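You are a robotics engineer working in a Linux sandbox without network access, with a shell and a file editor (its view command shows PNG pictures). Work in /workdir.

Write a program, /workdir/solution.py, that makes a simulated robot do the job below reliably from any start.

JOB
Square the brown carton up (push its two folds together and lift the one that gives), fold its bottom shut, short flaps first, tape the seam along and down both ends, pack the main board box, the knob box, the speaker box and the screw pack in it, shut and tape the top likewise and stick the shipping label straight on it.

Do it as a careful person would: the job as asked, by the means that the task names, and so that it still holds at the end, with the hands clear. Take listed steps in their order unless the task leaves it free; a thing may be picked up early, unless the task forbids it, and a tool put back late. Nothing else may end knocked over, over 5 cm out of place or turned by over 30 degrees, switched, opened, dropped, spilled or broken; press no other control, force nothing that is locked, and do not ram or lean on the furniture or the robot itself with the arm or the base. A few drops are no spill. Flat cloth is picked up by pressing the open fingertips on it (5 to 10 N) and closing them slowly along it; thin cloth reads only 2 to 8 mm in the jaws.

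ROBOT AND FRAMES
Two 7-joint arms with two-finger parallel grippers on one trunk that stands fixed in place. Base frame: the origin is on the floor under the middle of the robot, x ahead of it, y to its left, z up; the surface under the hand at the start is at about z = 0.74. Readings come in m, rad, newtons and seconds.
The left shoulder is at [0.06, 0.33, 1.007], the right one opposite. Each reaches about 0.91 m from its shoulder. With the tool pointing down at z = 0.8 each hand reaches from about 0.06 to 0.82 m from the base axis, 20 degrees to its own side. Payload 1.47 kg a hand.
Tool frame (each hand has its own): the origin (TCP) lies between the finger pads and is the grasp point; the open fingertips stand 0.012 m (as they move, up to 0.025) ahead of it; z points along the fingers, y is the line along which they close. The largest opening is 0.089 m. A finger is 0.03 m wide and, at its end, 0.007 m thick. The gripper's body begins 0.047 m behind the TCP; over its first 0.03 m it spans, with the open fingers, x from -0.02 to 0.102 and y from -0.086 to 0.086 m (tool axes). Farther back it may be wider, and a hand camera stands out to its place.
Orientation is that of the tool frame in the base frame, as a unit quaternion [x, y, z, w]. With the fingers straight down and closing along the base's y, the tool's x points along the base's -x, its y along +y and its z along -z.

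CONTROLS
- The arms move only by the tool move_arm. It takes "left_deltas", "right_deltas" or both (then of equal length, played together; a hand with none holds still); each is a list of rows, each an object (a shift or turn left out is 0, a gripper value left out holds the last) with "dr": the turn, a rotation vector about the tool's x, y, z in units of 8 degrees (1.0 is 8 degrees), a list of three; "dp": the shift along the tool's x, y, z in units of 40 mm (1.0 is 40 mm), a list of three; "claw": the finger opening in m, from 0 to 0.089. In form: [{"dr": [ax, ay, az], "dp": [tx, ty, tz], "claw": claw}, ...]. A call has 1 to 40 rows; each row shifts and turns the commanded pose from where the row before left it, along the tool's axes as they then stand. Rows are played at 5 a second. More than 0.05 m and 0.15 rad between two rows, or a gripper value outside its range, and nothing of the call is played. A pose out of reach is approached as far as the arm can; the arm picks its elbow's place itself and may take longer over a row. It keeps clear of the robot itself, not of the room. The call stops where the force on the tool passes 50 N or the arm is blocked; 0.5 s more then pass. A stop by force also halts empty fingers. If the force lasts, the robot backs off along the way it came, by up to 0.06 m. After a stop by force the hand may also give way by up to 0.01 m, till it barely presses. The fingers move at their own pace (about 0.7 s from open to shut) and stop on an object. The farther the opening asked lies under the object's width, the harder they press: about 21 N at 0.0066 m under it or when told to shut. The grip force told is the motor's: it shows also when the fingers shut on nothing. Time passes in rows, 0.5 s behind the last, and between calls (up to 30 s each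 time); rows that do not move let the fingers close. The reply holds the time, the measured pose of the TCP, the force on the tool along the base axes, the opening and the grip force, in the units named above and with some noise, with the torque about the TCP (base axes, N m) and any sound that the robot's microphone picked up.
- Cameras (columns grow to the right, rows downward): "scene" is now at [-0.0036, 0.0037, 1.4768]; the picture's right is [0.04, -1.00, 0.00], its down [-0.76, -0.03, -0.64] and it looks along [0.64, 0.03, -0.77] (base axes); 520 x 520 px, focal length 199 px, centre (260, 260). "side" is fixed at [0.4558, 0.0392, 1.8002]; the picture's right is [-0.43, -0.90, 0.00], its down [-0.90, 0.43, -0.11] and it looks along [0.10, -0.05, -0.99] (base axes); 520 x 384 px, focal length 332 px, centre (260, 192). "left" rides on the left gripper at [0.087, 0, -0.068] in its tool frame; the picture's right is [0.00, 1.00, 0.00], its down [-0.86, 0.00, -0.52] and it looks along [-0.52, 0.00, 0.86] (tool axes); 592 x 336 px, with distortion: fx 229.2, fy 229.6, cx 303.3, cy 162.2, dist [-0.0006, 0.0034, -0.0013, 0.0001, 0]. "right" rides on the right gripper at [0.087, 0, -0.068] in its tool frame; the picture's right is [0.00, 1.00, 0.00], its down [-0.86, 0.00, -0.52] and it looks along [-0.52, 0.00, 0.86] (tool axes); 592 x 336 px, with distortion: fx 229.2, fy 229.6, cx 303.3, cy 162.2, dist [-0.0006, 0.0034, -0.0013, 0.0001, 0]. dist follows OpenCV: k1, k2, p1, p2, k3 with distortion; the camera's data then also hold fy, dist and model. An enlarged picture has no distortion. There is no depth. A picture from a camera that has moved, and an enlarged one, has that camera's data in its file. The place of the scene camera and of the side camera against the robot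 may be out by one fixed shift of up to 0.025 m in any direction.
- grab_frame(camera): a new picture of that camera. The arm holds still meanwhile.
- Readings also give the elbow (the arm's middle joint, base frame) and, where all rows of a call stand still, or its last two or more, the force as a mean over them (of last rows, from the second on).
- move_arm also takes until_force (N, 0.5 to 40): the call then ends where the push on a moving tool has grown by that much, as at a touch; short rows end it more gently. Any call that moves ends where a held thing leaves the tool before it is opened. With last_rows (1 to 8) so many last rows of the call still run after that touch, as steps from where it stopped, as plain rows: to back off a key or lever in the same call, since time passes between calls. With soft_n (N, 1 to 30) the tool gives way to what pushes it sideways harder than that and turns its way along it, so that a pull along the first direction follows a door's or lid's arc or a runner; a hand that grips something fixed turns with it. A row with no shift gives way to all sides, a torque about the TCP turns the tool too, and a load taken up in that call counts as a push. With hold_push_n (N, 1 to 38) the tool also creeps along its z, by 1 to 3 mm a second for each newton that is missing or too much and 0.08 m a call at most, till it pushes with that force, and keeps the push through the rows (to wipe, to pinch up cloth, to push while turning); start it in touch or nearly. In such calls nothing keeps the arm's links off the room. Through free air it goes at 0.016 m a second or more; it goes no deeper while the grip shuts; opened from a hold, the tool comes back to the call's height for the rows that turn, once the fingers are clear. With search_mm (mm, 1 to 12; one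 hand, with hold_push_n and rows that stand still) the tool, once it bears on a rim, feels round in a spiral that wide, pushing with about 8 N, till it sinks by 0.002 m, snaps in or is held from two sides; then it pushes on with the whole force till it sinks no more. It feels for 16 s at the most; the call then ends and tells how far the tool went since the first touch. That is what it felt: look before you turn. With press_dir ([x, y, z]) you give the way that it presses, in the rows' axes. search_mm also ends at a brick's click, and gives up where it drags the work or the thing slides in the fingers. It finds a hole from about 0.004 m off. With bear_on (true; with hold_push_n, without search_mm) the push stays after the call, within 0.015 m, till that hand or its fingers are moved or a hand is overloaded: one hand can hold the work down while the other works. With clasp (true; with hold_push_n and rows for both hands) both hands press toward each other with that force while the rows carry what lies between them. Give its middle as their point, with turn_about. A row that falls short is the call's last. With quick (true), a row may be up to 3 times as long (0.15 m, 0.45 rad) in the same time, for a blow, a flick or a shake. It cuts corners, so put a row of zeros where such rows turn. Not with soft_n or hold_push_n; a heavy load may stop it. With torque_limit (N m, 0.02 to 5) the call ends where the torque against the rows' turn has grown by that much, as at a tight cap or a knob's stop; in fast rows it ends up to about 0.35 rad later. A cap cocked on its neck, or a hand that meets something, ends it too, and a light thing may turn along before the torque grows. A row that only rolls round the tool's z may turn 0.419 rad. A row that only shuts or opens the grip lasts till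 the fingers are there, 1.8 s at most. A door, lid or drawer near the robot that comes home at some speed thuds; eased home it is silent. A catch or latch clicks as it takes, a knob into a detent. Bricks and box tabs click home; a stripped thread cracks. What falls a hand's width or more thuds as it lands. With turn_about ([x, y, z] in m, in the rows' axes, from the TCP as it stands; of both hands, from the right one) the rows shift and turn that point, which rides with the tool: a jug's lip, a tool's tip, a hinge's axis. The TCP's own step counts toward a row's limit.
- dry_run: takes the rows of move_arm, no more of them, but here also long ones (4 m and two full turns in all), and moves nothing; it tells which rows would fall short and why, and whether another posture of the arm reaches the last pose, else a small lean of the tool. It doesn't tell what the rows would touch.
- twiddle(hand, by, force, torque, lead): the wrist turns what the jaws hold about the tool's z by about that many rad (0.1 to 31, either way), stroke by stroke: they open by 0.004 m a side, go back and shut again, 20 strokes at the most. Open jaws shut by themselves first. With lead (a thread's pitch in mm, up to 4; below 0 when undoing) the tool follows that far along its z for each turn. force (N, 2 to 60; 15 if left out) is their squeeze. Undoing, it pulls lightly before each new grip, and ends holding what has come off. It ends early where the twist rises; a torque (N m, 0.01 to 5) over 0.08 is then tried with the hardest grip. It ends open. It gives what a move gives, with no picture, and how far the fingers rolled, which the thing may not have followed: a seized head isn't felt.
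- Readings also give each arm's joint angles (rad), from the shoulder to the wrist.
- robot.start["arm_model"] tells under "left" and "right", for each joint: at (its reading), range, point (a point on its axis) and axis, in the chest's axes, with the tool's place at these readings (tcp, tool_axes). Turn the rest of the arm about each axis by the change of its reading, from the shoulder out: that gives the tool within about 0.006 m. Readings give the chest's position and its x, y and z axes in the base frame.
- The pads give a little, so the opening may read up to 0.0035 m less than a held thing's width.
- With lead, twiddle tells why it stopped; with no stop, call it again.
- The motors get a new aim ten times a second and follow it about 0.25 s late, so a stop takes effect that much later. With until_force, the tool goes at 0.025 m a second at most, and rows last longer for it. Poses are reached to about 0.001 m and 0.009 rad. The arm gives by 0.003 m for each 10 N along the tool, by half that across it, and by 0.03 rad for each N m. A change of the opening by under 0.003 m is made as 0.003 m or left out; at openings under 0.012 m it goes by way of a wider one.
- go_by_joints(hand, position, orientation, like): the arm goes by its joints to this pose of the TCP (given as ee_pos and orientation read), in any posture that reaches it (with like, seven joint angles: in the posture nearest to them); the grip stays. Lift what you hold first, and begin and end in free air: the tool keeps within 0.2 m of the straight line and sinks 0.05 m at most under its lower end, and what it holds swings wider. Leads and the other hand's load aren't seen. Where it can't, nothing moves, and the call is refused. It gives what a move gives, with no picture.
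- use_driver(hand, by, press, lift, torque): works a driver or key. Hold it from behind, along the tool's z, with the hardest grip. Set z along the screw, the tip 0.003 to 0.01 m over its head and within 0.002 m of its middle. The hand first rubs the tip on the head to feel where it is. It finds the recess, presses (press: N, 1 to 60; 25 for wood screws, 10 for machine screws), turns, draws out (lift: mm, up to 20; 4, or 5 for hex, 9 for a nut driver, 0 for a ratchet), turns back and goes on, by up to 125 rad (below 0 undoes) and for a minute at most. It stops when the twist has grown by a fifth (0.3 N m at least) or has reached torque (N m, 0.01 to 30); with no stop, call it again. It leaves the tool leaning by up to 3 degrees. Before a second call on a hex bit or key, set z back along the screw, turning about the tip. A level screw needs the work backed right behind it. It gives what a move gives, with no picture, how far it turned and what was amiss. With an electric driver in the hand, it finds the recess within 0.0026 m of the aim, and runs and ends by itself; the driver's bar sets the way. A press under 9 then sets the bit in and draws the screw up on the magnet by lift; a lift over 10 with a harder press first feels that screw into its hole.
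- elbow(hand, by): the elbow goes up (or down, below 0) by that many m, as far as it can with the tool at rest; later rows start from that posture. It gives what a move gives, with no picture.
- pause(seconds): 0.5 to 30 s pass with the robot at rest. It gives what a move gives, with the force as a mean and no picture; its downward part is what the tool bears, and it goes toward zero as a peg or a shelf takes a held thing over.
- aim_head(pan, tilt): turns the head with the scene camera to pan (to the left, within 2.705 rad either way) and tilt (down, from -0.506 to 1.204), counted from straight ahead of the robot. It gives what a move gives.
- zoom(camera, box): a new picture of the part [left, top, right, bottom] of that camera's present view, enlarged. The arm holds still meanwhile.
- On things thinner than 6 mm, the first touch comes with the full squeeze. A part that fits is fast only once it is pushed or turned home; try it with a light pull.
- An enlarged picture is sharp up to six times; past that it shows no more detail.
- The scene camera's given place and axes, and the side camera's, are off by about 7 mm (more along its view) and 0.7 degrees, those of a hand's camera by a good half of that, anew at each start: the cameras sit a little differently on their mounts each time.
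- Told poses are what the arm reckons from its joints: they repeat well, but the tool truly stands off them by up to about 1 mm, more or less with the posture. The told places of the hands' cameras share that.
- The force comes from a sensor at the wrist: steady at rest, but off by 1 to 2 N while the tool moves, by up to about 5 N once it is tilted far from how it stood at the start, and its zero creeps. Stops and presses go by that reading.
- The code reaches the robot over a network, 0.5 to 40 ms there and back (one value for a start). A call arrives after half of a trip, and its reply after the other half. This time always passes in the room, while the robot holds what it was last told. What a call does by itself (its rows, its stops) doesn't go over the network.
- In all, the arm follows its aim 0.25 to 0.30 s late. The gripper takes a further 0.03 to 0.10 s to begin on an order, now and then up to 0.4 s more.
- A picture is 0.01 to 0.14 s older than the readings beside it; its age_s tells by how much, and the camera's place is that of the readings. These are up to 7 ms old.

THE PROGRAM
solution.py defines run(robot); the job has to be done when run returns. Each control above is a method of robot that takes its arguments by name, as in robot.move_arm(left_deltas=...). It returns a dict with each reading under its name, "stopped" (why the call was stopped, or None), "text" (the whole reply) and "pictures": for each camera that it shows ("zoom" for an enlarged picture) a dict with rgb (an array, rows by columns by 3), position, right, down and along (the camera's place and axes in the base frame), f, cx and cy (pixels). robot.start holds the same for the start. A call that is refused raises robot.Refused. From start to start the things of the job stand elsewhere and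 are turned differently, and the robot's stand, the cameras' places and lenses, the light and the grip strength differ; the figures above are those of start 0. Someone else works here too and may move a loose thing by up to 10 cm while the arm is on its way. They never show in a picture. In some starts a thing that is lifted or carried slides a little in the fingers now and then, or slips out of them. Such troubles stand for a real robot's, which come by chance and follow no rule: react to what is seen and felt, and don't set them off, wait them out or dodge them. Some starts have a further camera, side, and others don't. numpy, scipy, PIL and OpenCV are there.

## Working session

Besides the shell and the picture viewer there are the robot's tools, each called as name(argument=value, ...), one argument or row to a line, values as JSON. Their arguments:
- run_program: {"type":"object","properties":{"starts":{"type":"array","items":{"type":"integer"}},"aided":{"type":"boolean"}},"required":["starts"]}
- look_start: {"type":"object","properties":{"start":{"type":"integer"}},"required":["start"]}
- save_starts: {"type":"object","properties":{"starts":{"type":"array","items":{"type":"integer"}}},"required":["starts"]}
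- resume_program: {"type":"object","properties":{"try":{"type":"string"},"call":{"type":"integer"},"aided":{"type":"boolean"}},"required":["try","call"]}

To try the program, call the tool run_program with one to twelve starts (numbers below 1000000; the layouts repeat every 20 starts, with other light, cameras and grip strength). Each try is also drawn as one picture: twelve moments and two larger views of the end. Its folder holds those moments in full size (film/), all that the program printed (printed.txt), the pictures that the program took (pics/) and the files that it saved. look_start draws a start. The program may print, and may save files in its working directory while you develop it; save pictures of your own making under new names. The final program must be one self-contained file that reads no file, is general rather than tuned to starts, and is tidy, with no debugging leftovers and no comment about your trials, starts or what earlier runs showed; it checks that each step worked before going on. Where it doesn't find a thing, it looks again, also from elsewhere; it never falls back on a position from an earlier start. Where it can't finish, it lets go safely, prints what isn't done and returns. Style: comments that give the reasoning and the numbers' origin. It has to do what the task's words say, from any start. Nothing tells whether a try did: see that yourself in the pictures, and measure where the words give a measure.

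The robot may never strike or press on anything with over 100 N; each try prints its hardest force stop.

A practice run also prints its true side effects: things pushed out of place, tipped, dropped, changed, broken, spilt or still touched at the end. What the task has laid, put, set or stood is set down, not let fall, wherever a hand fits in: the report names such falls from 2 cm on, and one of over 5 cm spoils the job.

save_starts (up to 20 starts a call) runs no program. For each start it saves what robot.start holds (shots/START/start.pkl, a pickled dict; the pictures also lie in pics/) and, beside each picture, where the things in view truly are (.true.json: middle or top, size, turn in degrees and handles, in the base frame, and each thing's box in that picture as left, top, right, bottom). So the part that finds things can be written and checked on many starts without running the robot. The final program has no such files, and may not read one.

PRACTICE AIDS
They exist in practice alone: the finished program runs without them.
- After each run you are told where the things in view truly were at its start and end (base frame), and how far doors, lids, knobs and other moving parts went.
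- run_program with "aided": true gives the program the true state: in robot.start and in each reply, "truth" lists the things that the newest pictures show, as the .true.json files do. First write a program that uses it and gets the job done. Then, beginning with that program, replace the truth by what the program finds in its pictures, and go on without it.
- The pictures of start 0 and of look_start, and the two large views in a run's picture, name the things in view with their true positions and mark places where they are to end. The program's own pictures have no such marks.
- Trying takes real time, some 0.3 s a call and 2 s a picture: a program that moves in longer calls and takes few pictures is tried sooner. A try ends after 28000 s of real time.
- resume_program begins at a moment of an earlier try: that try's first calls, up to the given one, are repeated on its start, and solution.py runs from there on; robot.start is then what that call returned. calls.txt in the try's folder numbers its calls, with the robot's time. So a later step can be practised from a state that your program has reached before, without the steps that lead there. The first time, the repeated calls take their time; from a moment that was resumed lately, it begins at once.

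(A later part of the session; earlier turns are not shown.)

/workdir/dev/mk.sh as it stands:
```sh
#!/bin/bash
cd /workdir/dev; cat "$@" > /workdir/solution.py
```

```bash
cd /workdir/src && cat p1.py p2.py
```

```text
"""Squares a flat carton up, shuts and tapes its bottom, packs it, shuts and tapes its top and labels it.

Lengths are in m, angles in degrees (joints in rad), forces in N. Places are in the base frame.
"""
import math
import re
from typing import NamedTuple

import cv2
import numpy as np
from scipy.optimize import least_squares
from scipy.spatial.transform import Rotation

X, Y, Z = np.eye(3)
TABLE = 0.74
HANDS = ('left', 'right')


class Stuck(Exception):
    """A step did not work and cannot be made good."""


# ---------------------------------------------------------------- geometry

def vec(*values):
    return np.array(values, float)


def unit(v):
    return v / np.linalg.norm(v)


def cs(angle):
    return math.cos(math.radians(angle)), math.sin(math.radians(angle))


def rot(axis, angle):
    return Rotation.from_rotvec(unit(axis) * math.radians(angle)).as_matrix()


def heading(yaw):
    return vec(*cs(yaw), 0)


def wrapped(angle, period=360):
    return (angle + period / 2) % period - period / 2


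def frame(z, x):
    """Tool axes with the fingers along z and the camera's side as near to x as can be."""
    z = unit(z)
    x = unit(x - z * (z @ x))
    return np.column_stack([x, np.cross(z, x), z])


def leaning(side, angle, x):
    """Tool axes that point down, with the wrist leant over toward side."""
    c, s = cs(angle)
    return frame(-Z * c - side * s, x)


def block(xs, ys, zs):
    return np.array([(x, y, z) for x in xs for y in ys for z in zs], float)


class Pose(NamedTuple):
    p: np.ndarray
    R: np.ndarray

    def shifted(self, by):
        return Pose(self.p + by, self.R)

    def raised(self, dz):
        return self.shifted(Z * dz)

    def carries(self, points):
        return self.p + np.asarray(points) @ self.R.T


def placing(local, point, R):
    """The pose with axes R that brings the tool's point local to point."""
    return Pose(point - R @ vec(*local), R)


def rows_between(a, b, step, turn):
    angle = np.linalg.norm(Rotation.from_matrix(a.R.T @ b.R).as_rotvec())
    return max(1, math.ceil(np.linalg.norm(b.p - a.p) / step), math.ceil(angle / turn))


def line(a, b, n):
    turn = Rotation.from_matrix(a.R.T @ b.R).as_rotvec()
    return [Pose(a.p + (b.p - a.p) * t, a.R @ Rotation.from_rotvec(turn * t).as_matrix())
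            for t in np.arange(1, n + 1) / n]


def subdivided(poses):
    return poses[:1] + [p for a, b in zip(poses, poses[1:]) for p in line(a, b, rows_between(a, b, 0.04, 0.15))]


class Spot(NamedTuple):
    """Where a thing stands on the table and how it is turned."""
    x: float
    y: float
    yaw: float

    @property
    def pose(self):
        return Pose(vec(self.x, self.y, TABLE), rot(Z, self.yaw))

    def gap(self, other):
        return math.hypot(self.x - other.x, self.y - other.y)

    def matches(self, other, distance, angle, period=360):
        return self.gap(other) < distance and abs(wrapped(self.yaw - other.yaw, period)) < angle


class Solid(NamedTuple):
    """An upright box on the table that the arms keep clear of."""
    spot: Spot
    size: tuple

    def distance(self, points):
        p, R = self.spot.pose
        local = (points - p) @ R
        over = np.stack([abs(local[..., 0]) - self.size[0] / 2, abs(local[..., 1]) - self.size[1] / 2,
                         local[..., 2] - self.size[2]], -1)
        return np.linalg.norm(np.maximum(over, 0), axis=-1) + np.minimum(over.max(-1), 0)


def clearance(points, solids):
    """How far each point is from the nearest of the solids and the table."""
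    return np.min([points[..., 2] - TABLE] + [s.distance(points) for s in solids], 0)


# ---------------------------------------------------------------- arms

def fingertip(opening):
    """How far the fingertips stand ahead of the TCP; they swing forward as they close."""
    return float(np.interp(opening, (0, 0.03, 0.06, 0.089), (0.0243, 0.025, 0.021, 0.012)))


TIP = fingertip(0)


def hand_outline(opening):
    """Points on the outside of a hand, in its tool frame: fingers, knuckles, body, plug and camera."""
    tip, finger, knuckle = fingertip(opening), opening / 2 + 0.007, 0.05 + 0.4 * opening
    return np.vstack([block((-0.015, 0, 0.015), (-finger, finger), (tip, tip - 0.015)),
                      block((-0.015, 0.015), (-finger - 0.006, finger + 0.006), (tip - 0.03,)),
                      block((-0.018, 0.018), (-knuckle, knuckle), (tip - 0.045, tip - 0.07)),
                      block((-0.036, 0, 0.036), (-0.05, 0, 0.05), (-0.045, -0.1, -0.15)),
                      block((-0.058,), (-0.02, 0.02), (-0.075, -0.115)),
                      block((0.07, 0.098), (-0.013, 0.013), (-0.0615,)),
                      block((0.111,), (-0.013, 0.013), (-0.083,))])


class Arm:
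    """The kinematics of one arm. Every method works on a batch of postures."""

    def __init__(self, model, chest):
        self.at = np.array(model['at'])
        self.low, self.high = np.array(model['range']).T
        self.points = chest.carries(model['point'])
        self.axes = np.array([chest.R @ unit(vec(*a)) for a in model['axis']])
        self.tcp = chest.carries(model['tcp'])
        self.tool = chest.R @ Rotation.from_matrix(np.array(model['tool_axes']).T).as_matrix()
        self.crossers = [np.cross(np.eye(3), a) for a in self.axes]
        self.side = np.sign(self.points[0, 1])

    def forward(self, q):
        R, t = np.tile(np.eye(3), (len(q), 1, 1)), np.zeros((len(q), 3))
        points, axes = np.empty((len(q), 7, 3)), np.empty((len(q), 7, 3))
        for i, turn in enumerate((q - self.at).T[..., None, None]):
            points[:, i], axes[:, i] = R @ self.points[i] + t, R @ self.axes[i]
            K = self.crossers[i]
            R = R @ (np.eye(3) + np.sin(turn) * K + (1 - np.cos(turn)) * (K @ K))
            t = points[:, i] - R @ self.points[i]
        return R @ self.tcp + t, R @ self.tool, points, axes

    def step(self, q, pose, damping=1e-5):
        """One least-motion step toward pose; a radian counts as 0.3 m."""
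        p, R, points, axes = self.forward(q)
        error = np.hstack([pose.p - p, 0.3 * Rotation.from_matrix(pose.R @ R.transpose(0, 2, 1)).as_rotvec()])
        Jt = np.concatenate([np.cross(axes, p[:, None] - points), 0.3 * axes], 2)
        JJt = Jt.transpose(0, 2, 1) @ Jt
        dq = (Jt @ np.linalg.solve(JJt + damping * np.eye(6), error[..., None]))[..., 0]
        q = q + dq * np.minimum(1, 0.4 / (abs(dq).max(1, keepdims=True) + 1e-9))
        return q, np.linalg.norm(error, axis=1), JJt

    def postures(self, pose, count=200):
        """Postures with the elbow up that reach pose, from seeds spread over the joints' middle ranges."""
        spread = np.random.default_rng(0).uniform(-1, 1, (count, 7))
        q = vec(0, 0, 0, 1.7, 0, 1.0, 0) + spread * vec(1.3, 1.0, 1.3, 0.7, 1.8, 1.5, 2.8)
        for _ in range(30):
            q, error, _ = self.step(q, pose, 1e-4)
            q = np.clip(q, self.low, self.high)
        return q[error < 0.002]

    def links(self, q):
        """Points along the links' axes, from the upper arm to the gripper's body."""
        p, R, points, _ = self.forward(q)
        knots = np.stack([points[:, i] for i in (0, 2, 3, 4, 6)] + [p - 0.1 * R[:, :, 2]], 1)
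        shares = ((0, .35), (0, .7), (1, 0), (2, 0), (2, .2), (2, .4), (2, .6), (2, .8), (3, 0), (3, .5), (4, 0), (4, 1))
        return np.stack([knots[:, i] * (1 - t) + knots[:, i + 1] * t for i, t in shares], 1)

    def strain(self, q, path, solids, other):
        """Tracks path as the controller does and scores the worst moment: under 1 is easy, over 4 will fail."""
        worst = np.zeros(len(q))
        for pose in path:
            for _ in range(3):
                q, error, JJt = self.step(q, pose)
            links = self.links(q)
            agility = np.sqrt(np.maximum(np.linalg.eigvalsh(JJt)[:, 0], 0))
            shortfalls = (
                (10, 0.35 - np.minimum(q - self.low, self.high - q).min(1)),                  # joint limits
                (40, 0.06 - agility),                                                         # singular postures
                (300, error - 0.002),                                                         # reach
                (30, 0.2 - np.linalg.norm(links[..., :2], axis=2).min(1)),                    # the trunk
                (30, 0.98 - links[:, 2:5, 2].min(1)),                                         # a hanging elbow
                (60, 0.1 - clearance(links[:, :-1], solids).min(1)),                          # the room
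                (30, 0.2 - np.linalg.norm(links[:, :, None] - other, axis=3).min((1, 2))),    # the other arm
                (1.5, 1.3 - links[:, 3, 2]), (2, 0.33 - links[:, 3, 1] * self.side))          # elbow high and outside
            worst = np.maximum(worst, sum(weight * np.maximum(lack, 0) for weight, lack in shortfalls))
        return worst


# Here the hands hide nothing on the table from the head, and every joint is near its middle.
PARK = {'left': Pose(vec(0.36, 0.48, 1.1), frame(-Z, X)), 'right': Pose(vec(0.36, -0.48, 1.1), frame(-Z, X))}


class Bot:
    """Moves the hands by poses in the base frame."""

    def __init__(self, robot):
        self.robot, self.last = robot, robot.start
        chest = Pose(vec(*self.last['chest position']), np.array(self.last['chest axes'], float).T)
        self.arms = {h: Arm(self.last['arm_model'][h], chest) for h in HANDS}
        self.solids = {}
        self.loads = {h: np.zeros((0, 3)) for h in HANDS}    # the outline of what a hand carries
        self.heard = ''
        # Rows are relative to the commanded pose, which a pressing hand is not at, so it is kept here.
        self.aim = {h: self.pose(h) for h in HANDS}

    def pose(self, hand):
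        return Pose(vec(*self.last[hand + '_ee_pos']), Rotation.from_quat(self.last[hand + '_orientation']).as_matrix())

    def force(self, hand):
        return vec(*self.last.get(hand + '_mean force', self.last[hand + '_contact_force']))

    def opening(self, hand):
        return self.last[hand + '_gripper_width']

    def joints(self, hand):
        return np.array([self.last[hand + '_joint angles']], float)

    def sync(self, *hands):
        for hand in hands:
            self.aim[hand] = self.pose(hand)

    def call(self, control, **arguments):
        reply = getattr(self.robot, control)(**arguments)
        self.heard += ' '.join(re.findall(r'heard:.*', reply['text']))
        if 'left_ee_pos' in reply:
            self.last = reply
        return reply

    def play(self, paths, claw=None, **options):
        """Plays up to 40 poses a hand in one call. Returns why it ended early, or None."""
        deltas = {}
        for hand, path in paths.items():
            opening = claw.get(hand) if isinstance(claw, dict) else claw
            deltas[hand + '_deltas'] = [
                {'dp': (a.R.T @ (b.p - a.p) / 0.04).tolist(),
                 'dr': (Rotation.from_matrix(a.R.T @ b.R).as_rotvec() / math.radians(8)).tolist(),
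                 **({} if opening is None else {'claw': float(opening)})}
                for a, b in zip([self.aim[hand]] + path, path)]
            self.aim[hand] = path[-1]
        reply = self.call('move_arm', **deltas, **options)
        why = reply['stopped'] or next((t for t in reply['text'].split('\n') if 'out of reach' in t), None)
        if why or 'hold_push_n' in options:
            self.sync(*paths)
        return why

    def rows(self, goals, step, turn):
        """Fills in the way from the present aims through the goals, in step for both hands."""
        paths = {h: [self.aim[h]] for h in goals}
        for poses in zip(*goals.values()):
            n = max(rows_between(paths[h][-1], pose, step, turn) for h, pose in zip(goals, poses))
            for hand, pose in zip(goals, poses):
                paths[hand] += line(paths[hand][-1], pose, n)
        return {h: path[1:] for h, path in paths.items()}

    def move(self, step=0.045, turn=0.14, rest=0, claw=None, **goals):
        """Moves left, right or both through a pose or a list of poses; rest adds still rows."""
        paths = self.rows({h: [g] if isinstance(g, Pose) else g for h, g in goals.items()}, step, turn)
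        paths = {h: path + path[-1:] * rest for h, path in paths.items()}
        stops = 0
        while any(paths.values()):
            why = self.play({h: path[:40] for h, path in paths.items()}, claw)
            if not why:
                paths = {h: path[40:] for h, path in paths.items()}
                continue
            # Fingers that come off a thing they only pressed on end the call as a lost load does.
            # The move goes on; whoever carries something checks the opening afterwards.
            stops += 1
            if 'left the tool' not in why or stops > 3:
                raise Stuck('a move ended early: ' + why)
            row = re.search(r'row (\d+)', self.last['text'])
            paths = self.rows({h: path[int(row.group(1)) - 1 if row else 0:] for h, path in paths.items()}, 0.045, 0.14)

    def grip(self, hand, opening):
        self.play({hand: [self.aim[hand]] * 3}, opening)
        return self.opening(hand)

    def touch(self, hand, goal, force):
        """Moves slowly toward goal; tells whether something stopped the hand."""
        return bool(self.play(self.rows({hand: [goal]}, 0.003, 0.05), until_force=force))

    def press(self, hand, force):
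        """Presses straight down and keeps pressing while the other hand works."""
        self.play({hand: [self.aim[hand]] * 8}, hold_push_n=force, bear_on=True,
                  press_dir=(self.aim[hand].R.T @ -Z).tolist())

    def leave(self, **shifts):
        """Backs off from what the hands touch; once they are free, they are where they are aimed."""
        self.move(**{h: self.aim[h].shifted(by) for h, by in shifts.items()}, step=0.03)
        self.sync(*shifts)

    def outline(self, hand):
        return np.vstack([hand_outline(self.opening(hand)), self.loads[hand]])

    def is_clear(self, hand, poses):
        """Whether the hand passes everything by 2 cm, or at least by as much as at the way's ends."""
        other = HANDS[hand == 'left']
        points = np.array([pose.carries(self.outline(hand)) for pose in poses])
        theirs = self.pose(other).carries(self.outline(other))
        links = self.arms[other].links(self.joints(other))[0]
        gaps = np.min([clearance(points, self.solids.values()).min(1),
                       np.linalg.norm(points[:, :, None] - theirs, axis=3).min((1, 2)) - 0.02,
                       np.linalg.norm(points[:, :, None] - links, axis=3).min((1, 2)) - 0.06], 0)
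        return gaps.min() > min(0.02, gaps[0] - 0.003, gaps[-1] - 0.003)

    def plan(self, hand, path):
        """The postures at the start of path, best first, with their strains."""
        arm, other = self.arms[hand], HANDS[hand == 'left']
        starts = arm.postures(path[0])
        if not len(starts):
            return starts, np.array([np.inf])
        strains = arm.strain(starts, subdivided(path), self.solids.values(), self.arms[other].links(self.joints(other))[0])
        order = np.argsort(strains + 0.08 * abs(starts - self.joints(hand)).max(1))
        return starts[order], strains[order]

    def transit(self, hand, path):
        """Goes straight to the start of path if that leaves the arm fit for the rest, else by the joints."""
        arm, now, other = self.arms[hand], self.joints(hand), HANDS[hand == 'left']
        theirs = self.arms[other].links(self.joints(other))[0]
        starts, strains = self.plan(hand, path)
        straight = subdivided([self.pose(hand), path[0]])
        strain = arm.strain(now, straight[1:] + subdivided(path), self.solids.values(), theirs)[0]
        if strain < min(strains[0] + 0.3, 4) and self.is_clear(hand, straight):
            self.move(**{hand: path[0]})
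            return True
        for q in starts[strains < strains[0] + 0.6][:25]:
            swing = now + (q - now) * np.linspace(0, 1, 25)[:, None]
            links = arm.links(swing)
            if (self.is_clear(hand, list(map(Pose, *arm.forward(swing)[:2])))
                    and clearance(links[:, :-1], self.solids.values()).min() > 0.07
                    and np.linalg.norm(links[:, :, None] - theirs, axis=3).min() > 0.14):
                try:
                    reply = self.call('go_by_joints', hand=hand, position=path[0].p.tolist(), like=q.tolist(),
                                      orientation=Rotation.from_matrix(path[0].R).as_quat().tolist())
                except self.robot.Refused:
                    continue
                self.sync(hand)
                if reply['stopped'] and 'left the tool' not in reply['stopped']:
                    raise Stuck('the %s arm was stopped: %s' % (hand, reply['stopped']))
                return True
        return False

    def reach(self, hand, *path):
        """Brings a free hand to the first pose, in a posture from which it can follow the others."""
        self.sync(hand)
        path = list(path)
        if self.transit(hand, path):
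            return
        for via in (self.pose(hand).raised(0.1), PARK[hand]):
            if self.transit(hand, [via]) and self.transit(hand, path):
                return
        if not self.transit(hand, [path[0].raised(0.1)] + path):
            raise Stuck('the %s hand finds no clear way' % hand)
        self.move(**{hand: path[0]})

    def park(self, *hands):
        for hand in hands:
            self.reach(hand, PARK[hand])
```

```bash
cd /workdir/src && cat devlog.py x1.py mk.sh; cat ../layouts.txt | head -80
```

```text
# ---- dev only
import builtins, pickle, os, time
np.set_printoptions(precision=4, suppress=True, linewidth=220)
class _Log:
    f = None; n = 0; pics = 0
def print(*a, **k):
    if _Log.f is None: _Log.f = open('log.txt', 'w')
    builtins.print(*a, **k, file=_Log.f, flush=True)
def truth(r):
    return {t['name']: t for t in r.get('truth', [])}
def state(r):
    T = truth(r); c = T.get('brown carton')
    s = ' '.join('%s=%s' % (''.join(w[0] for w in n.split()[2:]), t['now']) for n, t in sorted(T.items()) if 'now' in t)
    return '%s %s' % (c and (c['centre'], c['yaw'], c['tilt']), s)
_call = Bot.call
def call(self, control, **a):
    try:
        r = _call(self, control, **a)
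    except self.robot.Refused as e:
        print('   REFUSED', control, str(e)[:200]); raise
    _Log.n += 1
    extra = [l[:150] for l in r['text'].split('\n') if not l.startswith(('left_', 'right_', 'chest', 'head ', 'clock', 'stops so far', 'left joints', 'right joints')) and 'rip' not in l[:12] and 'as much as was asked' not in l]
    if extra and control not in ('zoom', 'grab_frame'): print('   !! call', _Log.n, control, extra)
    if control == 'go_by_joints': print('   joints', a['hand'], np.round(a['like'], 2), 't=%.0f' % r['clock'])
    return r
Bot.call = call
def keep(tag, r):
    """Saves the newest picture with the truth."""
    _Log.pics += 1
    pic = list(r['pictures'].values())[0]
    d = {k: v for k, v in r.items() if k not in ('pictures', 'text')}; d['pic'] = dict(pic); d['pic']['rgb'] = cv2.imencode('.png', pic['rgb'])[1]
    pickle.dump(d, open('v%03d_%s.pkl' % (_Log.pics, tag), 'wb'))
def zoom(b, P):
    pic = b.whole
    d = P - pic['position']; z = d @ pic['along']
    uv = np.stack([pic['cx'] + pic['f'] * (d @ pic['right']) / z, pic['cy'] + pic['f'] * (d @ pic['down']) / z], -1)
    mid = (uv.min(0) + uv.max(0)) / 2; half = (uv.max(0) - uv.min(0)).max() / 2
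    mid = np.clip(mid, half, 520 - half)
    return b.call('zoom', camera='scene', box=[*map(float, mid - half), *map(float, mid + half)])
def run(robot):
    b = Bot(robot); t0 = time.time()
    T = truth(robot.start); print(time.ctime())
    b.call('aim_head', pan=0.0, tilt=0.95)
    b.park('left', 'right')
    r = b.call('grab_frame', camera='scene'); b.whole = r['pictures']['scene']; keep('whole', r); T.update(truth(r))
    keep('left', zoom(b, block((0.25, 0.9), (-0.2, 0.5), (TABLE,))))
    keep('right', zoom(b, block((0.25, 0.9), (-0.8, -0.1), (TABLE,))))
    c = T['brown carton inside']; ex = heading(c['yaw'] + 90); ey = np.cross(Z, ex); o = vec(*c['top'][:2], TABLE) + ex * 0.042 - ey * 0.09
    keep('flat', zoom(b, Pose(o, rot(Z, c['yaw'] + 90)).carries(block((-.17, .17), (-.24, .24), (0,)))))
    for hand, pose in (('right', Pose(o - ex * 0.08 + Z * 0.27, frame(-Z, -ex))), ('right', Pose(o - ex * 0.09 + Z * 0.23, leaning(-ex, 31, ex))), ):
        b.reach(hand, pose); keep('cal' + hand, b.call('grab_frame', camera=hand))
    b.reach('right', Pose(o - ey * 0.32 + ex * 0.02 + Z * 0.22, leaning(-ex, 25, ex))); r = b.call('grab_frame', camera='right'); keep('gun', r)
    g = truth(r).get('blue tape gun'); print('gun', g)
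    if g:
        u = heading(g['yaw']); b.reach('right', Pose(vec(*g['centre'][:2], 0.92) - u * 0.04 - np.cross(Z, u) * 0.017, leaning(-u, 20, u))); keep('gun', b.call('grab_frame', camera='right'))
    b.park('right')
    b.reach('left', Pose(o - ex * 0.09 + ey * 0.1 + Z * 0.23, leaning(-ex, 31, ex))); keep('calleft', b.call('grab_frame', camera='left'))
    for n in ('main board box', 'knob box', 'speaker box', 'screw pack', 'shipping label'):
        t = T[n]; p = vec(*t['centre'][:2], 0); d = unit(p - vec(0.06, 0.33, 0)); far = np.linalg.norm(p - vec(0.06, 0.33, 0))
        lean = float(np.clip((far - 0.55) * 150, 0, 45)); R = leaning(-d, lean, d)
        b.reach('left', placing((0, 0, 0.13), vec(*t['centre']), R)); keep(n.split()[0], b.call('grab_frame', camera='left'))
    print('clock', b.last['clock'], 'real', time.time() - t0, time.ctime(t0))
#!/bin/bash
cd /workdir/src; cat "$@" > /workdir/solution.py; python3 -m pyflakes /workdir/solution.py 2>/dev/null | grep -v redefinition
== 0 ['scene', 'right', 'left', 'side'] [0.4218, 0.1913, 1.0442] [0.4316, -0.1675, 1.0628] [0.0, 0.0, 1.007]
   brown carton [0.543, -0.144, 0.742] [0.23, 0.096, 0.004] -80.0  [0.74, 0.743]
   main board box [0.538, 0.083, 0.753] [0.052, 0.105, 0.026] -99.0  [0.74, 0.766]
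   brown carton inside [0.501, -0.151, 0.833] [0.218, 0.168] -80.0  
   knob box [0.495, 0.215, 0.754] [0.042, 0.078, 0.028] 154.0  [0.74, 0.768]
   speaker box [0.635, 0.261, 0.755] [0.046, 0.046, 0.03] -141.0  [0.74, 0.77]
   screw pack [0.806, -0.064, 0.756] [0.046, 0.046, 0.033] -28.0  [0.74, 0.773]
   shipping label [0.742, 0.205, 0.815] [0.092, 0.114, 0.0] -94.0  [0.814, 0.816]
   brown carton left bottom flap [0.45, -0.134, 0.749] None None 0.0 
   brown carton front bottom flap [0.45, -0.16, 0.742] None None 0.0 
   brown carton left wall [0.539, -0.119, 0.749] None None 2.0 
   brown carton back bottom flap [0.48, -0.337, 0.752] None None 0.0 
   brown carton back wall [0.573, -0.322, 0.752] None None 178.0 
   label feeder [0.768, 0.203, 0.777] [0.12, 0.118, 0.075] -94.0  [0.74, 0.815]
== 1 ['scene', 'right', 'left', 'side'] [0.4358, 0.1569, 1.0075] [0.4278, -0.178, 1.0429] [0.0001, -0.0, 1.007]
   brown carton [0.566, -0.121, 0.742] [0.23, 0.096, 0.004] -90.0  [0.74, 0.743]
   main board box [0.506, 0.11, 0.753] [0.052, 0.105, 0.026] 9.0  [0.74, 0.766]
   brown carton inside [0.524, -0.121, 0.833] [0.218, 0.168] -90.0  
   knob box [0.499, 0.247, 0.754] [0.042, 0.078, 0.028] 131.0  [0.74, 0.768]
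   speaker box [0.591, 0.06, 0.755] [0.046, 0.046, 0.03] -120.0  [0.74, 0.77]
   screw pack [0.595, 0.273, 0.756] [0.046, 0.046, 0.033] -153.0  [0.74, 0.773]
   shipping label [0.725, 0.14, 0.815] [0.092, 0.114, 0.0] -62.0  [0.814, 0.816]
   brown carton left bottom flap [0.476, -0.096, 0.749] None None 0.0 
   brown carton front bottom flap [0.472, -0.121, 0.742] None None 0.0 
   brown carton back bottom flap [0.473, -0.301, 0.752] None None 0.0 
   brown carton left wall [0.566, -0.096, 0.749] None None 2.0 
   brown carton back wall [0.567, -0.301, 0.752] None None 178.0 
   label feeder [0.748, 0.152, 0.777] [0.12, 0.118, 0.075] -62.0  [0.74, 0.815]
== 2 ['scene', 'right', 'left', 'side'] [0.4208, 0.1926, 1.031] [0.4083, -0.2173, 1.0449] [0.0, -0.0001, 1.007]
   brown carton [0.475, -0.155, 0.742] [0.23, 0.096, 0.004] -81.0  [0.74, 0.743]
   main board box [0.473, 0.063, 0.753] [0.052, 0.105, 0.026] 20.0  [0.74, 0.766]
   brown carton inside [0.433, -0.161, 0.833] [0.218, 0.168] -81.0  
   knob box [0.55, 0.209, 0.754] [0.042, 0.078, 0.028] -59.0  [0.74, 0.768]
   speaker box [0.704, 0.267, 0.755] [0.046, 0.046, 0.03] -123.0  [0.74, 0.77]
   screw pack [0.609, 0.072, 0.756] [0.046, 0.046, 0.033] 85.0  [0.74, 0.773]
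   shipping label [0.685, 0.14, 0.815] [0.092, 0.114, 0.0] -90.0  [0.814, 0.816]
   brown carton left bottom flap [0.382, -0.143, 0.749] None None 0.0 
   brown carton front bottom flap [0.382, -0.169, 0.742] None None 0.0 
   brown carton left wall [0.471, -0.13, 0.749] None None 2.0 
   brown carton back bottom flap [0.409, -0.346, 0.752] None None 0.0 
   brown carton back wall [0.502, -0.332, 0.752] None None 178.0 
   label feeder [0.711, 0.14, 0.777] [0.12, 0.118, 0.075] -90.0  [0.74, 0.815]
== 3 ['scene', 'right', 'left', 'side'] [0.5481, 0.3222, 0.9892] [0.4377, -0.1506, 1.0267] [-0.0001, -0.0, 1.0069]
   brown carton [0.512, -0.069, 0.742] [0.23, 0.096, 0.004] -86.0  [0.74, 0.743]
   main board box [0.407, 0.149, 0.753] [0.052, 0.105, 0.026] -165.0  [0.74, 0.766]
   brown carton inside [0.47, -0.072, 0.833] [0.218, 0.168] -86.0  
   knob box [0.34, 0.277, 0.754] [0.042, 0.078, 0.028] 74.0  [0.74, 0.768]
   speaker box [0.468, 0.273, 0.755] [0.046, 0.046, 0.03] 73.0  [0.74, 0.77]
   screw pack [0.397, 0.357, 0.756] [0.046, 0.046, 0.033] 126.0  [0.74, 0.773]
   shipping label [0.615, 0.185, 0.815] [0.092, 0.114, 0.0] -113.0  [0.814, 0.816]
   label feeder [0.639, 0.174, 0.777] [0.12, 0.118, 0.075] -113.0  [0.74, 0.815]
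   brown carton back bottom flap [0.432, -0.256, 0.752] None None 0.0 
   brown carton front bottom flap [0.418, -0.076, 0.742] None None 0.0 
   brown carton left bottom flap [0.42, -0.051, 0.749] None None 0.0 
   brown carton back wall [0.526, -0.248, 0.752] None None 178.0 
   brown carton left wall [0.51, -0.044, 0.749] None None 2.0 
== 4 ['scene', 'right', 'left', 'side'] [0.4169, 0.2012, 1.0484] [0.4246, -0.1843, 1.0138] [-0.0, 0.0001, 1.007]
   brown carton [0.615, -0.1, 0.742] [0.23, 0.096, 0.004] -90.0  [0.74, 0.743]
   main board box [0.482, 0.114, 0.753] [0.052, 0.105, 0.026] 134.0  [0.74, 0.766]
   brown carton inside [0.573, -0.1, 0.833] [0.218, 0.168] -90.0  
   knob box [0.518, 0.235, 0.754] [0.042, 0.078, 0.028] -75.0  [0.74, 0.768]
   speaker box [0.612, 0.129, 0.755] [0.046, 0.046, 0.03] 58.0  [0.74, 0.77]
   screw pack [0.632, 0.28, 0.756] [0.046, 0.046, 0.033] 66.0  [0.74, 0.773]
   shipping label [0.735, 0.14, 0.815] [0.092, 0.114, 0.0] -90.0  [0.814, 0.816]
   brown carton back bottom flap [0.521, -0.28, 0.752] None None 0.0 
   brown carton front bottom flap [0.521, -0.1, 0.742] None None 0.0 
   brown carton left bottom flap [0.525, -0.075, 0.749] None None 0.0 
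   brown carton back wall [0.615, -0.28, 0.752] None None 178.0 
   brown carton left wall [0.615, -0.075, 0.749] None None 2.0 
   label feeder [0.761, 0.14, 0.777] [0.12, 0.118, 0.075] -90.0  [0.74, 0.815]
== 5 ['scene', 'right', 'left', 'side'] [0.4166, 0.2021, 1.085] [0.436, -0.155, 1.0681] [0.0001, 0.0001, 1.0072]
   brown carton [0.514, -0.086, 0.742] [0.23, 0.096, 0.004] -88.0  [0.74, 0.743]
   main board box [0.456, 0.124, 0.753] [0.052, 0.105, 0.026] -83.0  [0.74, 0.766]
   brown carton inside [0.472, -0.087, 0.833] [0.218, 0.168] -88.0  
   knob box [0.385, 0.24, 0.754] [0.042, 0.078, 0.028] -177.0  [0.74, 0.768]
   speaker box [0.591, 0.246, 0.755] [0.046, 0.046, 0.03] -108.0  [0.74, 0.77]
   screw pack [0.449, 0.292, 0.756] [0.046, 0.046, 0.033] 6.0  [0.74, 0.773]
   shipping label [0.615, 0.126, 0.815] [0.092, 0.114, 0.0] -86.0  [0.814, 0.816]
   brown carton left bottom flap [0.423, -0.064, 0.749] None None 0.0 
   brown carton front bottom flap [0.42, -0.089, 0.742] None None 0.0 
```

```bash
cd /workdir/dev && cat base.py common.py | head -330
```

```text
import math, time
import numpy as np
import cv2
from scipy.spatial.transform import Rotation as Rot

def V(*a): return np.array(a, float)
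def unit(v):
    v = np.asarray(v, float); return v / np.linalg.norm(v)
def rot(axis, deg): return Rot.from_rotvec(unit(axis) * math.radians(deg)).as_matrix()
X, Y, Z = np.eye(3)
DOWN = np.diag([-1.0, 1.0, -1.0])
def frame(z, x=None, y=None):
    z = unit(z)
    if x is not None:
        x = unit(x - z * (z @ x)); y = np.cross(z, x)
    else:
        y = unit(y - z * (z @ y)); x = np.cross(y, z)
    return np.column_stack([x, y, z])

class Bot:
    def __init__(self, robot):
        self.robot = robot
        self.r = robot.start
        self.cmd = {}
        self.sync()
    def pose(self, h):
        return np.array(self.r[h + '_ee_pos'], float), Rot.from_quat(self.r[h + '_orientation']).as_matrix()
    def sync(self, hands=('left', 'right')):
        for h in hands: self.cmd[h] = self.pose(h)
    def force(self, h): return np.array(self.r[h + '_contact_force'], float)
    def rows(self, h, poses, claw=None):
        p0, R0 = self.cmd[h]
        out = []
        for p, R in poses:
            row = {'dp': (R0.T @ (p - p0) / 0.04).tolist(), 'dr': (Rot.from_matrix(R0.T @ R).as_rotvec() / math.radians(8)).tolist()}
            if claw is not None: row['claw'] = claw
            out.append(row); p0, R0 = p, R
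        return out
    def line(self, a, b, n):
        (p0, R0), (p1, R1) = a, b
        rv = Rot.from_matrix(R0.T @ R1).as_rotvec()
        return [(p0 + (p1 - p0) * t, R0 @ Rot.from_rotvec(rv * t).as_matrix()) for t in np.arange(1, n + 1) / n]
    def steps(self, a, b, step, turn=0.14):
        return max(1, math.ceil(np.linalg.norm(b[0] - a[0]) / step), math.ceil(np.linalg.norm(Rot.from_matrix(a[1].T @ b[1]).as_rotvec()) / turn))
    def go(self, left=None, right=None, step=0.04, turn=0.14, **kw):
        return self.path(left=left and [left], right=right and [right], step=step, turn=turn, **kw)
    def path(self, left=None, right=None, step=0.04, turn=0.14, rest=0, **kw):
        tg = {h: t for h, t in (('left', left), ('right', right)) if t is not None}
        for h in tg:
            if np.linalg.norm(self.force(h)) < 1.2: self.sync([h])
        at = {h: self.cmd[h] for h in tg}; out = {h: [] for h in tg}
        for k in range(len(next(iter(tg.values())))):
            to = {h: (at[h][0] if t[k][0] is None else np.array(t[k][0], float), at[h][1] if t[k][1] is None else t[k][1]) for h, t in tg.items()}
            n = max(self.steps(at[h], to[h], step, turn) for h in tg)
            for h in tg: out[h] += self.line(at[h], to[h], n)
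            at = to
        for h in tg: out[h] += [at[h]] * rest
        return self.play(out, **kw)
    def play(self, paths, claw=None, **kw):
        n = len(next(iter(paths.values())))
        for i in range(0, n, 40):
            args = {h + '_deltas': self.rows(h, p[i:i + 40], claw.get(h) if isinstance(claw, dict) else claw) for h, p in paths.items()}
            before = self.r
            self.r = self.robot.move_arm(**args, **kw)
            if not self.r['stopped'] and 'out of reach' not in self.r['text']:
                import pickle
                with open('ik.pkl', 'ab') as f:
                    for h, p in paths.items(): pickle.dump((h, before[h + '_joint angles'], p[i:i + 40], self.r[h + '_joint angles']), f)
            for h, p in paths.items(): self.cmd[h] = p[i:i + 40][-1]
            extra = [l for l in self.r['text'].split('\n') if not l.startswith(('left_', 'right_', 'chest', 'head', 'clock', 'left joints', 'right joints', 'stops so far'))]
            if extra: print('   !!', [e.replace("; the commanded pose now lies on the row's line, as far along as the tool got", '') for e in extra])
            if 'hold_push_n' in kw or 'soft_n' in kw: self.sync(paths)
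            if self.r['stopped'] or any('out of reach' in e for e in extra):
                self.sync(paths); return False
        return True
    def grip(self, h, w, n=1):
        self.r = self.robot.move_arm(**{h + '_deltas': [{'claw': w}] + [{}] * n})
    def joints(self, h, p, R, like=None):
        kw = {} if like is None else {'like': [float(x) for x in like]}
        self.r = self.robot.go_by_joints(hand=h, position=[float(x) for x in p], orientation=Rot.from_matrix(R).as_quat().tolist(), **kw)
        self.cmd[h] = (np.array(p, float), R)
        if self.r['stopped']: print('   !!', self.r['stopped']); self.sync([h])
    def show(self, tag=''):
        print(tag, 't=%.1f' % self.r['clock'], *['%s %s F%s w%.4f' % (h[0], self.r[h + '_ee_pos'], self.r[h + '_contact_force'], self.r[h + '_gripper_width']) for h in ('left', 'right')])
def project(pic, P):
    d = np.asarray(P, float) - pic['position']
    z = d @ pic['along']
    return np.stack([pic['cx'] + pic['f'] * (d @ pic['right']) / z, pic['cy'] + pic.get('fy', pic['f']) * (d @ pic['down']) / z], -1)
CAM_P = V(0.087, 0, -0.068)
CAM_R = np.column_stack([V(0, 1, 0), unit(V(-0.856, 0, -0.517)), unit(V(-0.517, 0, 0.856))])
def cam_pose(eye, target, up=Z):
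    a = unit(np.asarray(target, float) - eye); d = unit(-up + a * (a @ up)); r = np.cross(d, a)
    R = np.column_stack([r, d, a]) @ CAM_R.T
    return eye - R @ CAM_P, R
def zoom_at(robot, cam, pic, P, half):
    u, v = project(pic, P); H, W = pic['rgb'].shape[:2]
    hw, hh = half, half * H / W
    u = min(max(u, hw), W - hw); v = min(max(v, hh), H - hh)
    return robot.zoom(camera=cam, box=[float(u - hw), float(v - hh), float(u + hw), float(v + hh)])
def truth(r):
    return {t['name']: t for t in r.get('truth', [])} if isinstance(r.get('truth'), list) else r.get('truth')
np.set_printoptions(precision=4, suppress=True, linewidth=200)
def state(r, tag=''):
    T = truth(r) or {}
    c = T.get('brown carton')
    s = ' '.join('%s=%s' % (''.join(w[0] for w in n.split()[2:]), t['now']) for n, t in sorted(T.items()) if 'now' in t)
    print('   STATE', tag, c and (c['centre'], c['yaw'], c['tilt']), s)
def snap(robot, P, half=60, cam='scene'):
    pic = snap.pics.get(cam) or robot.start['pictures'].get(cam)
    if pic is None or 'rgb' not in pic: pic = robot.grab_frame(camera=cam)['pictures'][cam]
    snap.pics[cam] = pic
    return zoom_at(robot, cam, pic, P, half)
snap.pics = {}
NAT = np.diag([1.0, -1.0, -1.0])
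def short(r): return [k + ': ' + str(v) for k, v in r.items() if 'reach' in k or 'sound' in k or 'hear' in k]

import builtins
class _Log:
    f = None
def print(*a, **k):
    if _Log.f is None: _Log.f = open('log.txt', 'w')
    builtins.print(*a, **k, file=_Log.f, flush=True)
TABLE = 0.74
def tipped(point, R, local):
    return (point - R @ V(*local), R)
def cs(deg): return math.cos(math.radians(deg)), math.sin(math.radians(deg))
def leaning(out, deg, x=None, y=None):
    c, s = cs(deg)
    return frame(-Z * c - out * s, x=x, y=y)
def jt(b): print('   J', b.r['left_joint angles'], b.r['right_joint angles'])
def begin(robot):
    b = Bot(robot); b.show(); jt(b)
    r = robot.grab_frame(camera='scene'); snap.pics['scene'] = r['pictures']['scene']; state(r)
    return b, truth(r)
def standing(T):
    c = T['brown carton']; m = rot(Z, c['yaw'] + 180) @ X
    if m[1] < 0: m = -m
    h = np.cross(m, Z); i = V(*T['brown carton inside']['top'])
    return V(i[0], i[1], c['centre'][2] + 0.048), m, h
def arms(robot):
    import pickle
    s = robot.start if 'arm_model' in robot.start else pickle.load(open('/workdir/shots/0/start.pkl', 'rb'))
    return {h: Arm(s['arm_model'][h], V(0, 0, 1.007)) for h in ('left', 'right')}
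TIPS = np.array([(a * 0.015, e * 0.007, 0.0243) for a in (-1, 1) for e in (-1, 1)])
def flap_pose(hinge, out, th, R, r=0.068, gap=0.002):
    ct, st = cs(th)
    d = Z * ct - out * st; n = out * ct + Z * st
    mid = hinge + d * r + n * gap
    return (mid - R @ V(0, 0, 0.0243) - n * ((TIPS - V(0, 0, 0.0243)) @ R.T @ n).min(), R)
def up(pose, dz): return pose[0] + Z * dz, pose[1]
def work(T):
    c, m, h = standing(T)
    if m[0] > 0: m, h = -m, -h
    return c, m, h
OTHER = dict(left='right', right='left')
def dense(b, poses):
    out = [poses[0]]
    for a, z in zip(poses, poses[1:]): out += b.line(a, z, b.steps(a, z, 0.04, 0.15))
    return out
def ready(b, A, h, poses, other=None, force=False):
    """Brings the hand to poses[0] in a posture from which the rest can be followed."""
    q0 = np.array([b.r[h + '_joint angles']]); o = OTHER[h]
    others = [A[o].chain(np.array([b.r[o + '_joint angles'] if other is None else other]))[0]]
    path = dense(b, poses)
    Q = A[h].postures(*poses[0]); assert len(Q), "no posture"; Q1, s = A[h].follow(Q, path, others)
    k = np.argmin(s + 0.08 * np.abs(Q - q0).max(1))
    q1, s0 = A[h].follow(q0, dense(b, [b.pose(h)] + poses), others)
    print('   ready', h, 'direct %.2f best %.2f' % (s0[0], s[k]), Q[k].round(2), Q1[k].round(2))
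    if s0[0] < s[k] + 0.3 and not force: return b.go(**{h: poses[0]})
    line = q0 + (Q[k] - q0) * np.linspace(0, 1, 20)[:, None]
    p = A[h].fk(line)[0]; print('   lowest %.3f' % p[:, 2].min(), 'arm gap %.3f' % np.linalg.norm(A[h].chain(line)[:, :, None] - A[o].chain(np.array([b.r[o + '_joint angles']]))[0], axis=3).min())
    b.joints(h, *poses[0], like=Q[k]); jt(b)
    return True
```

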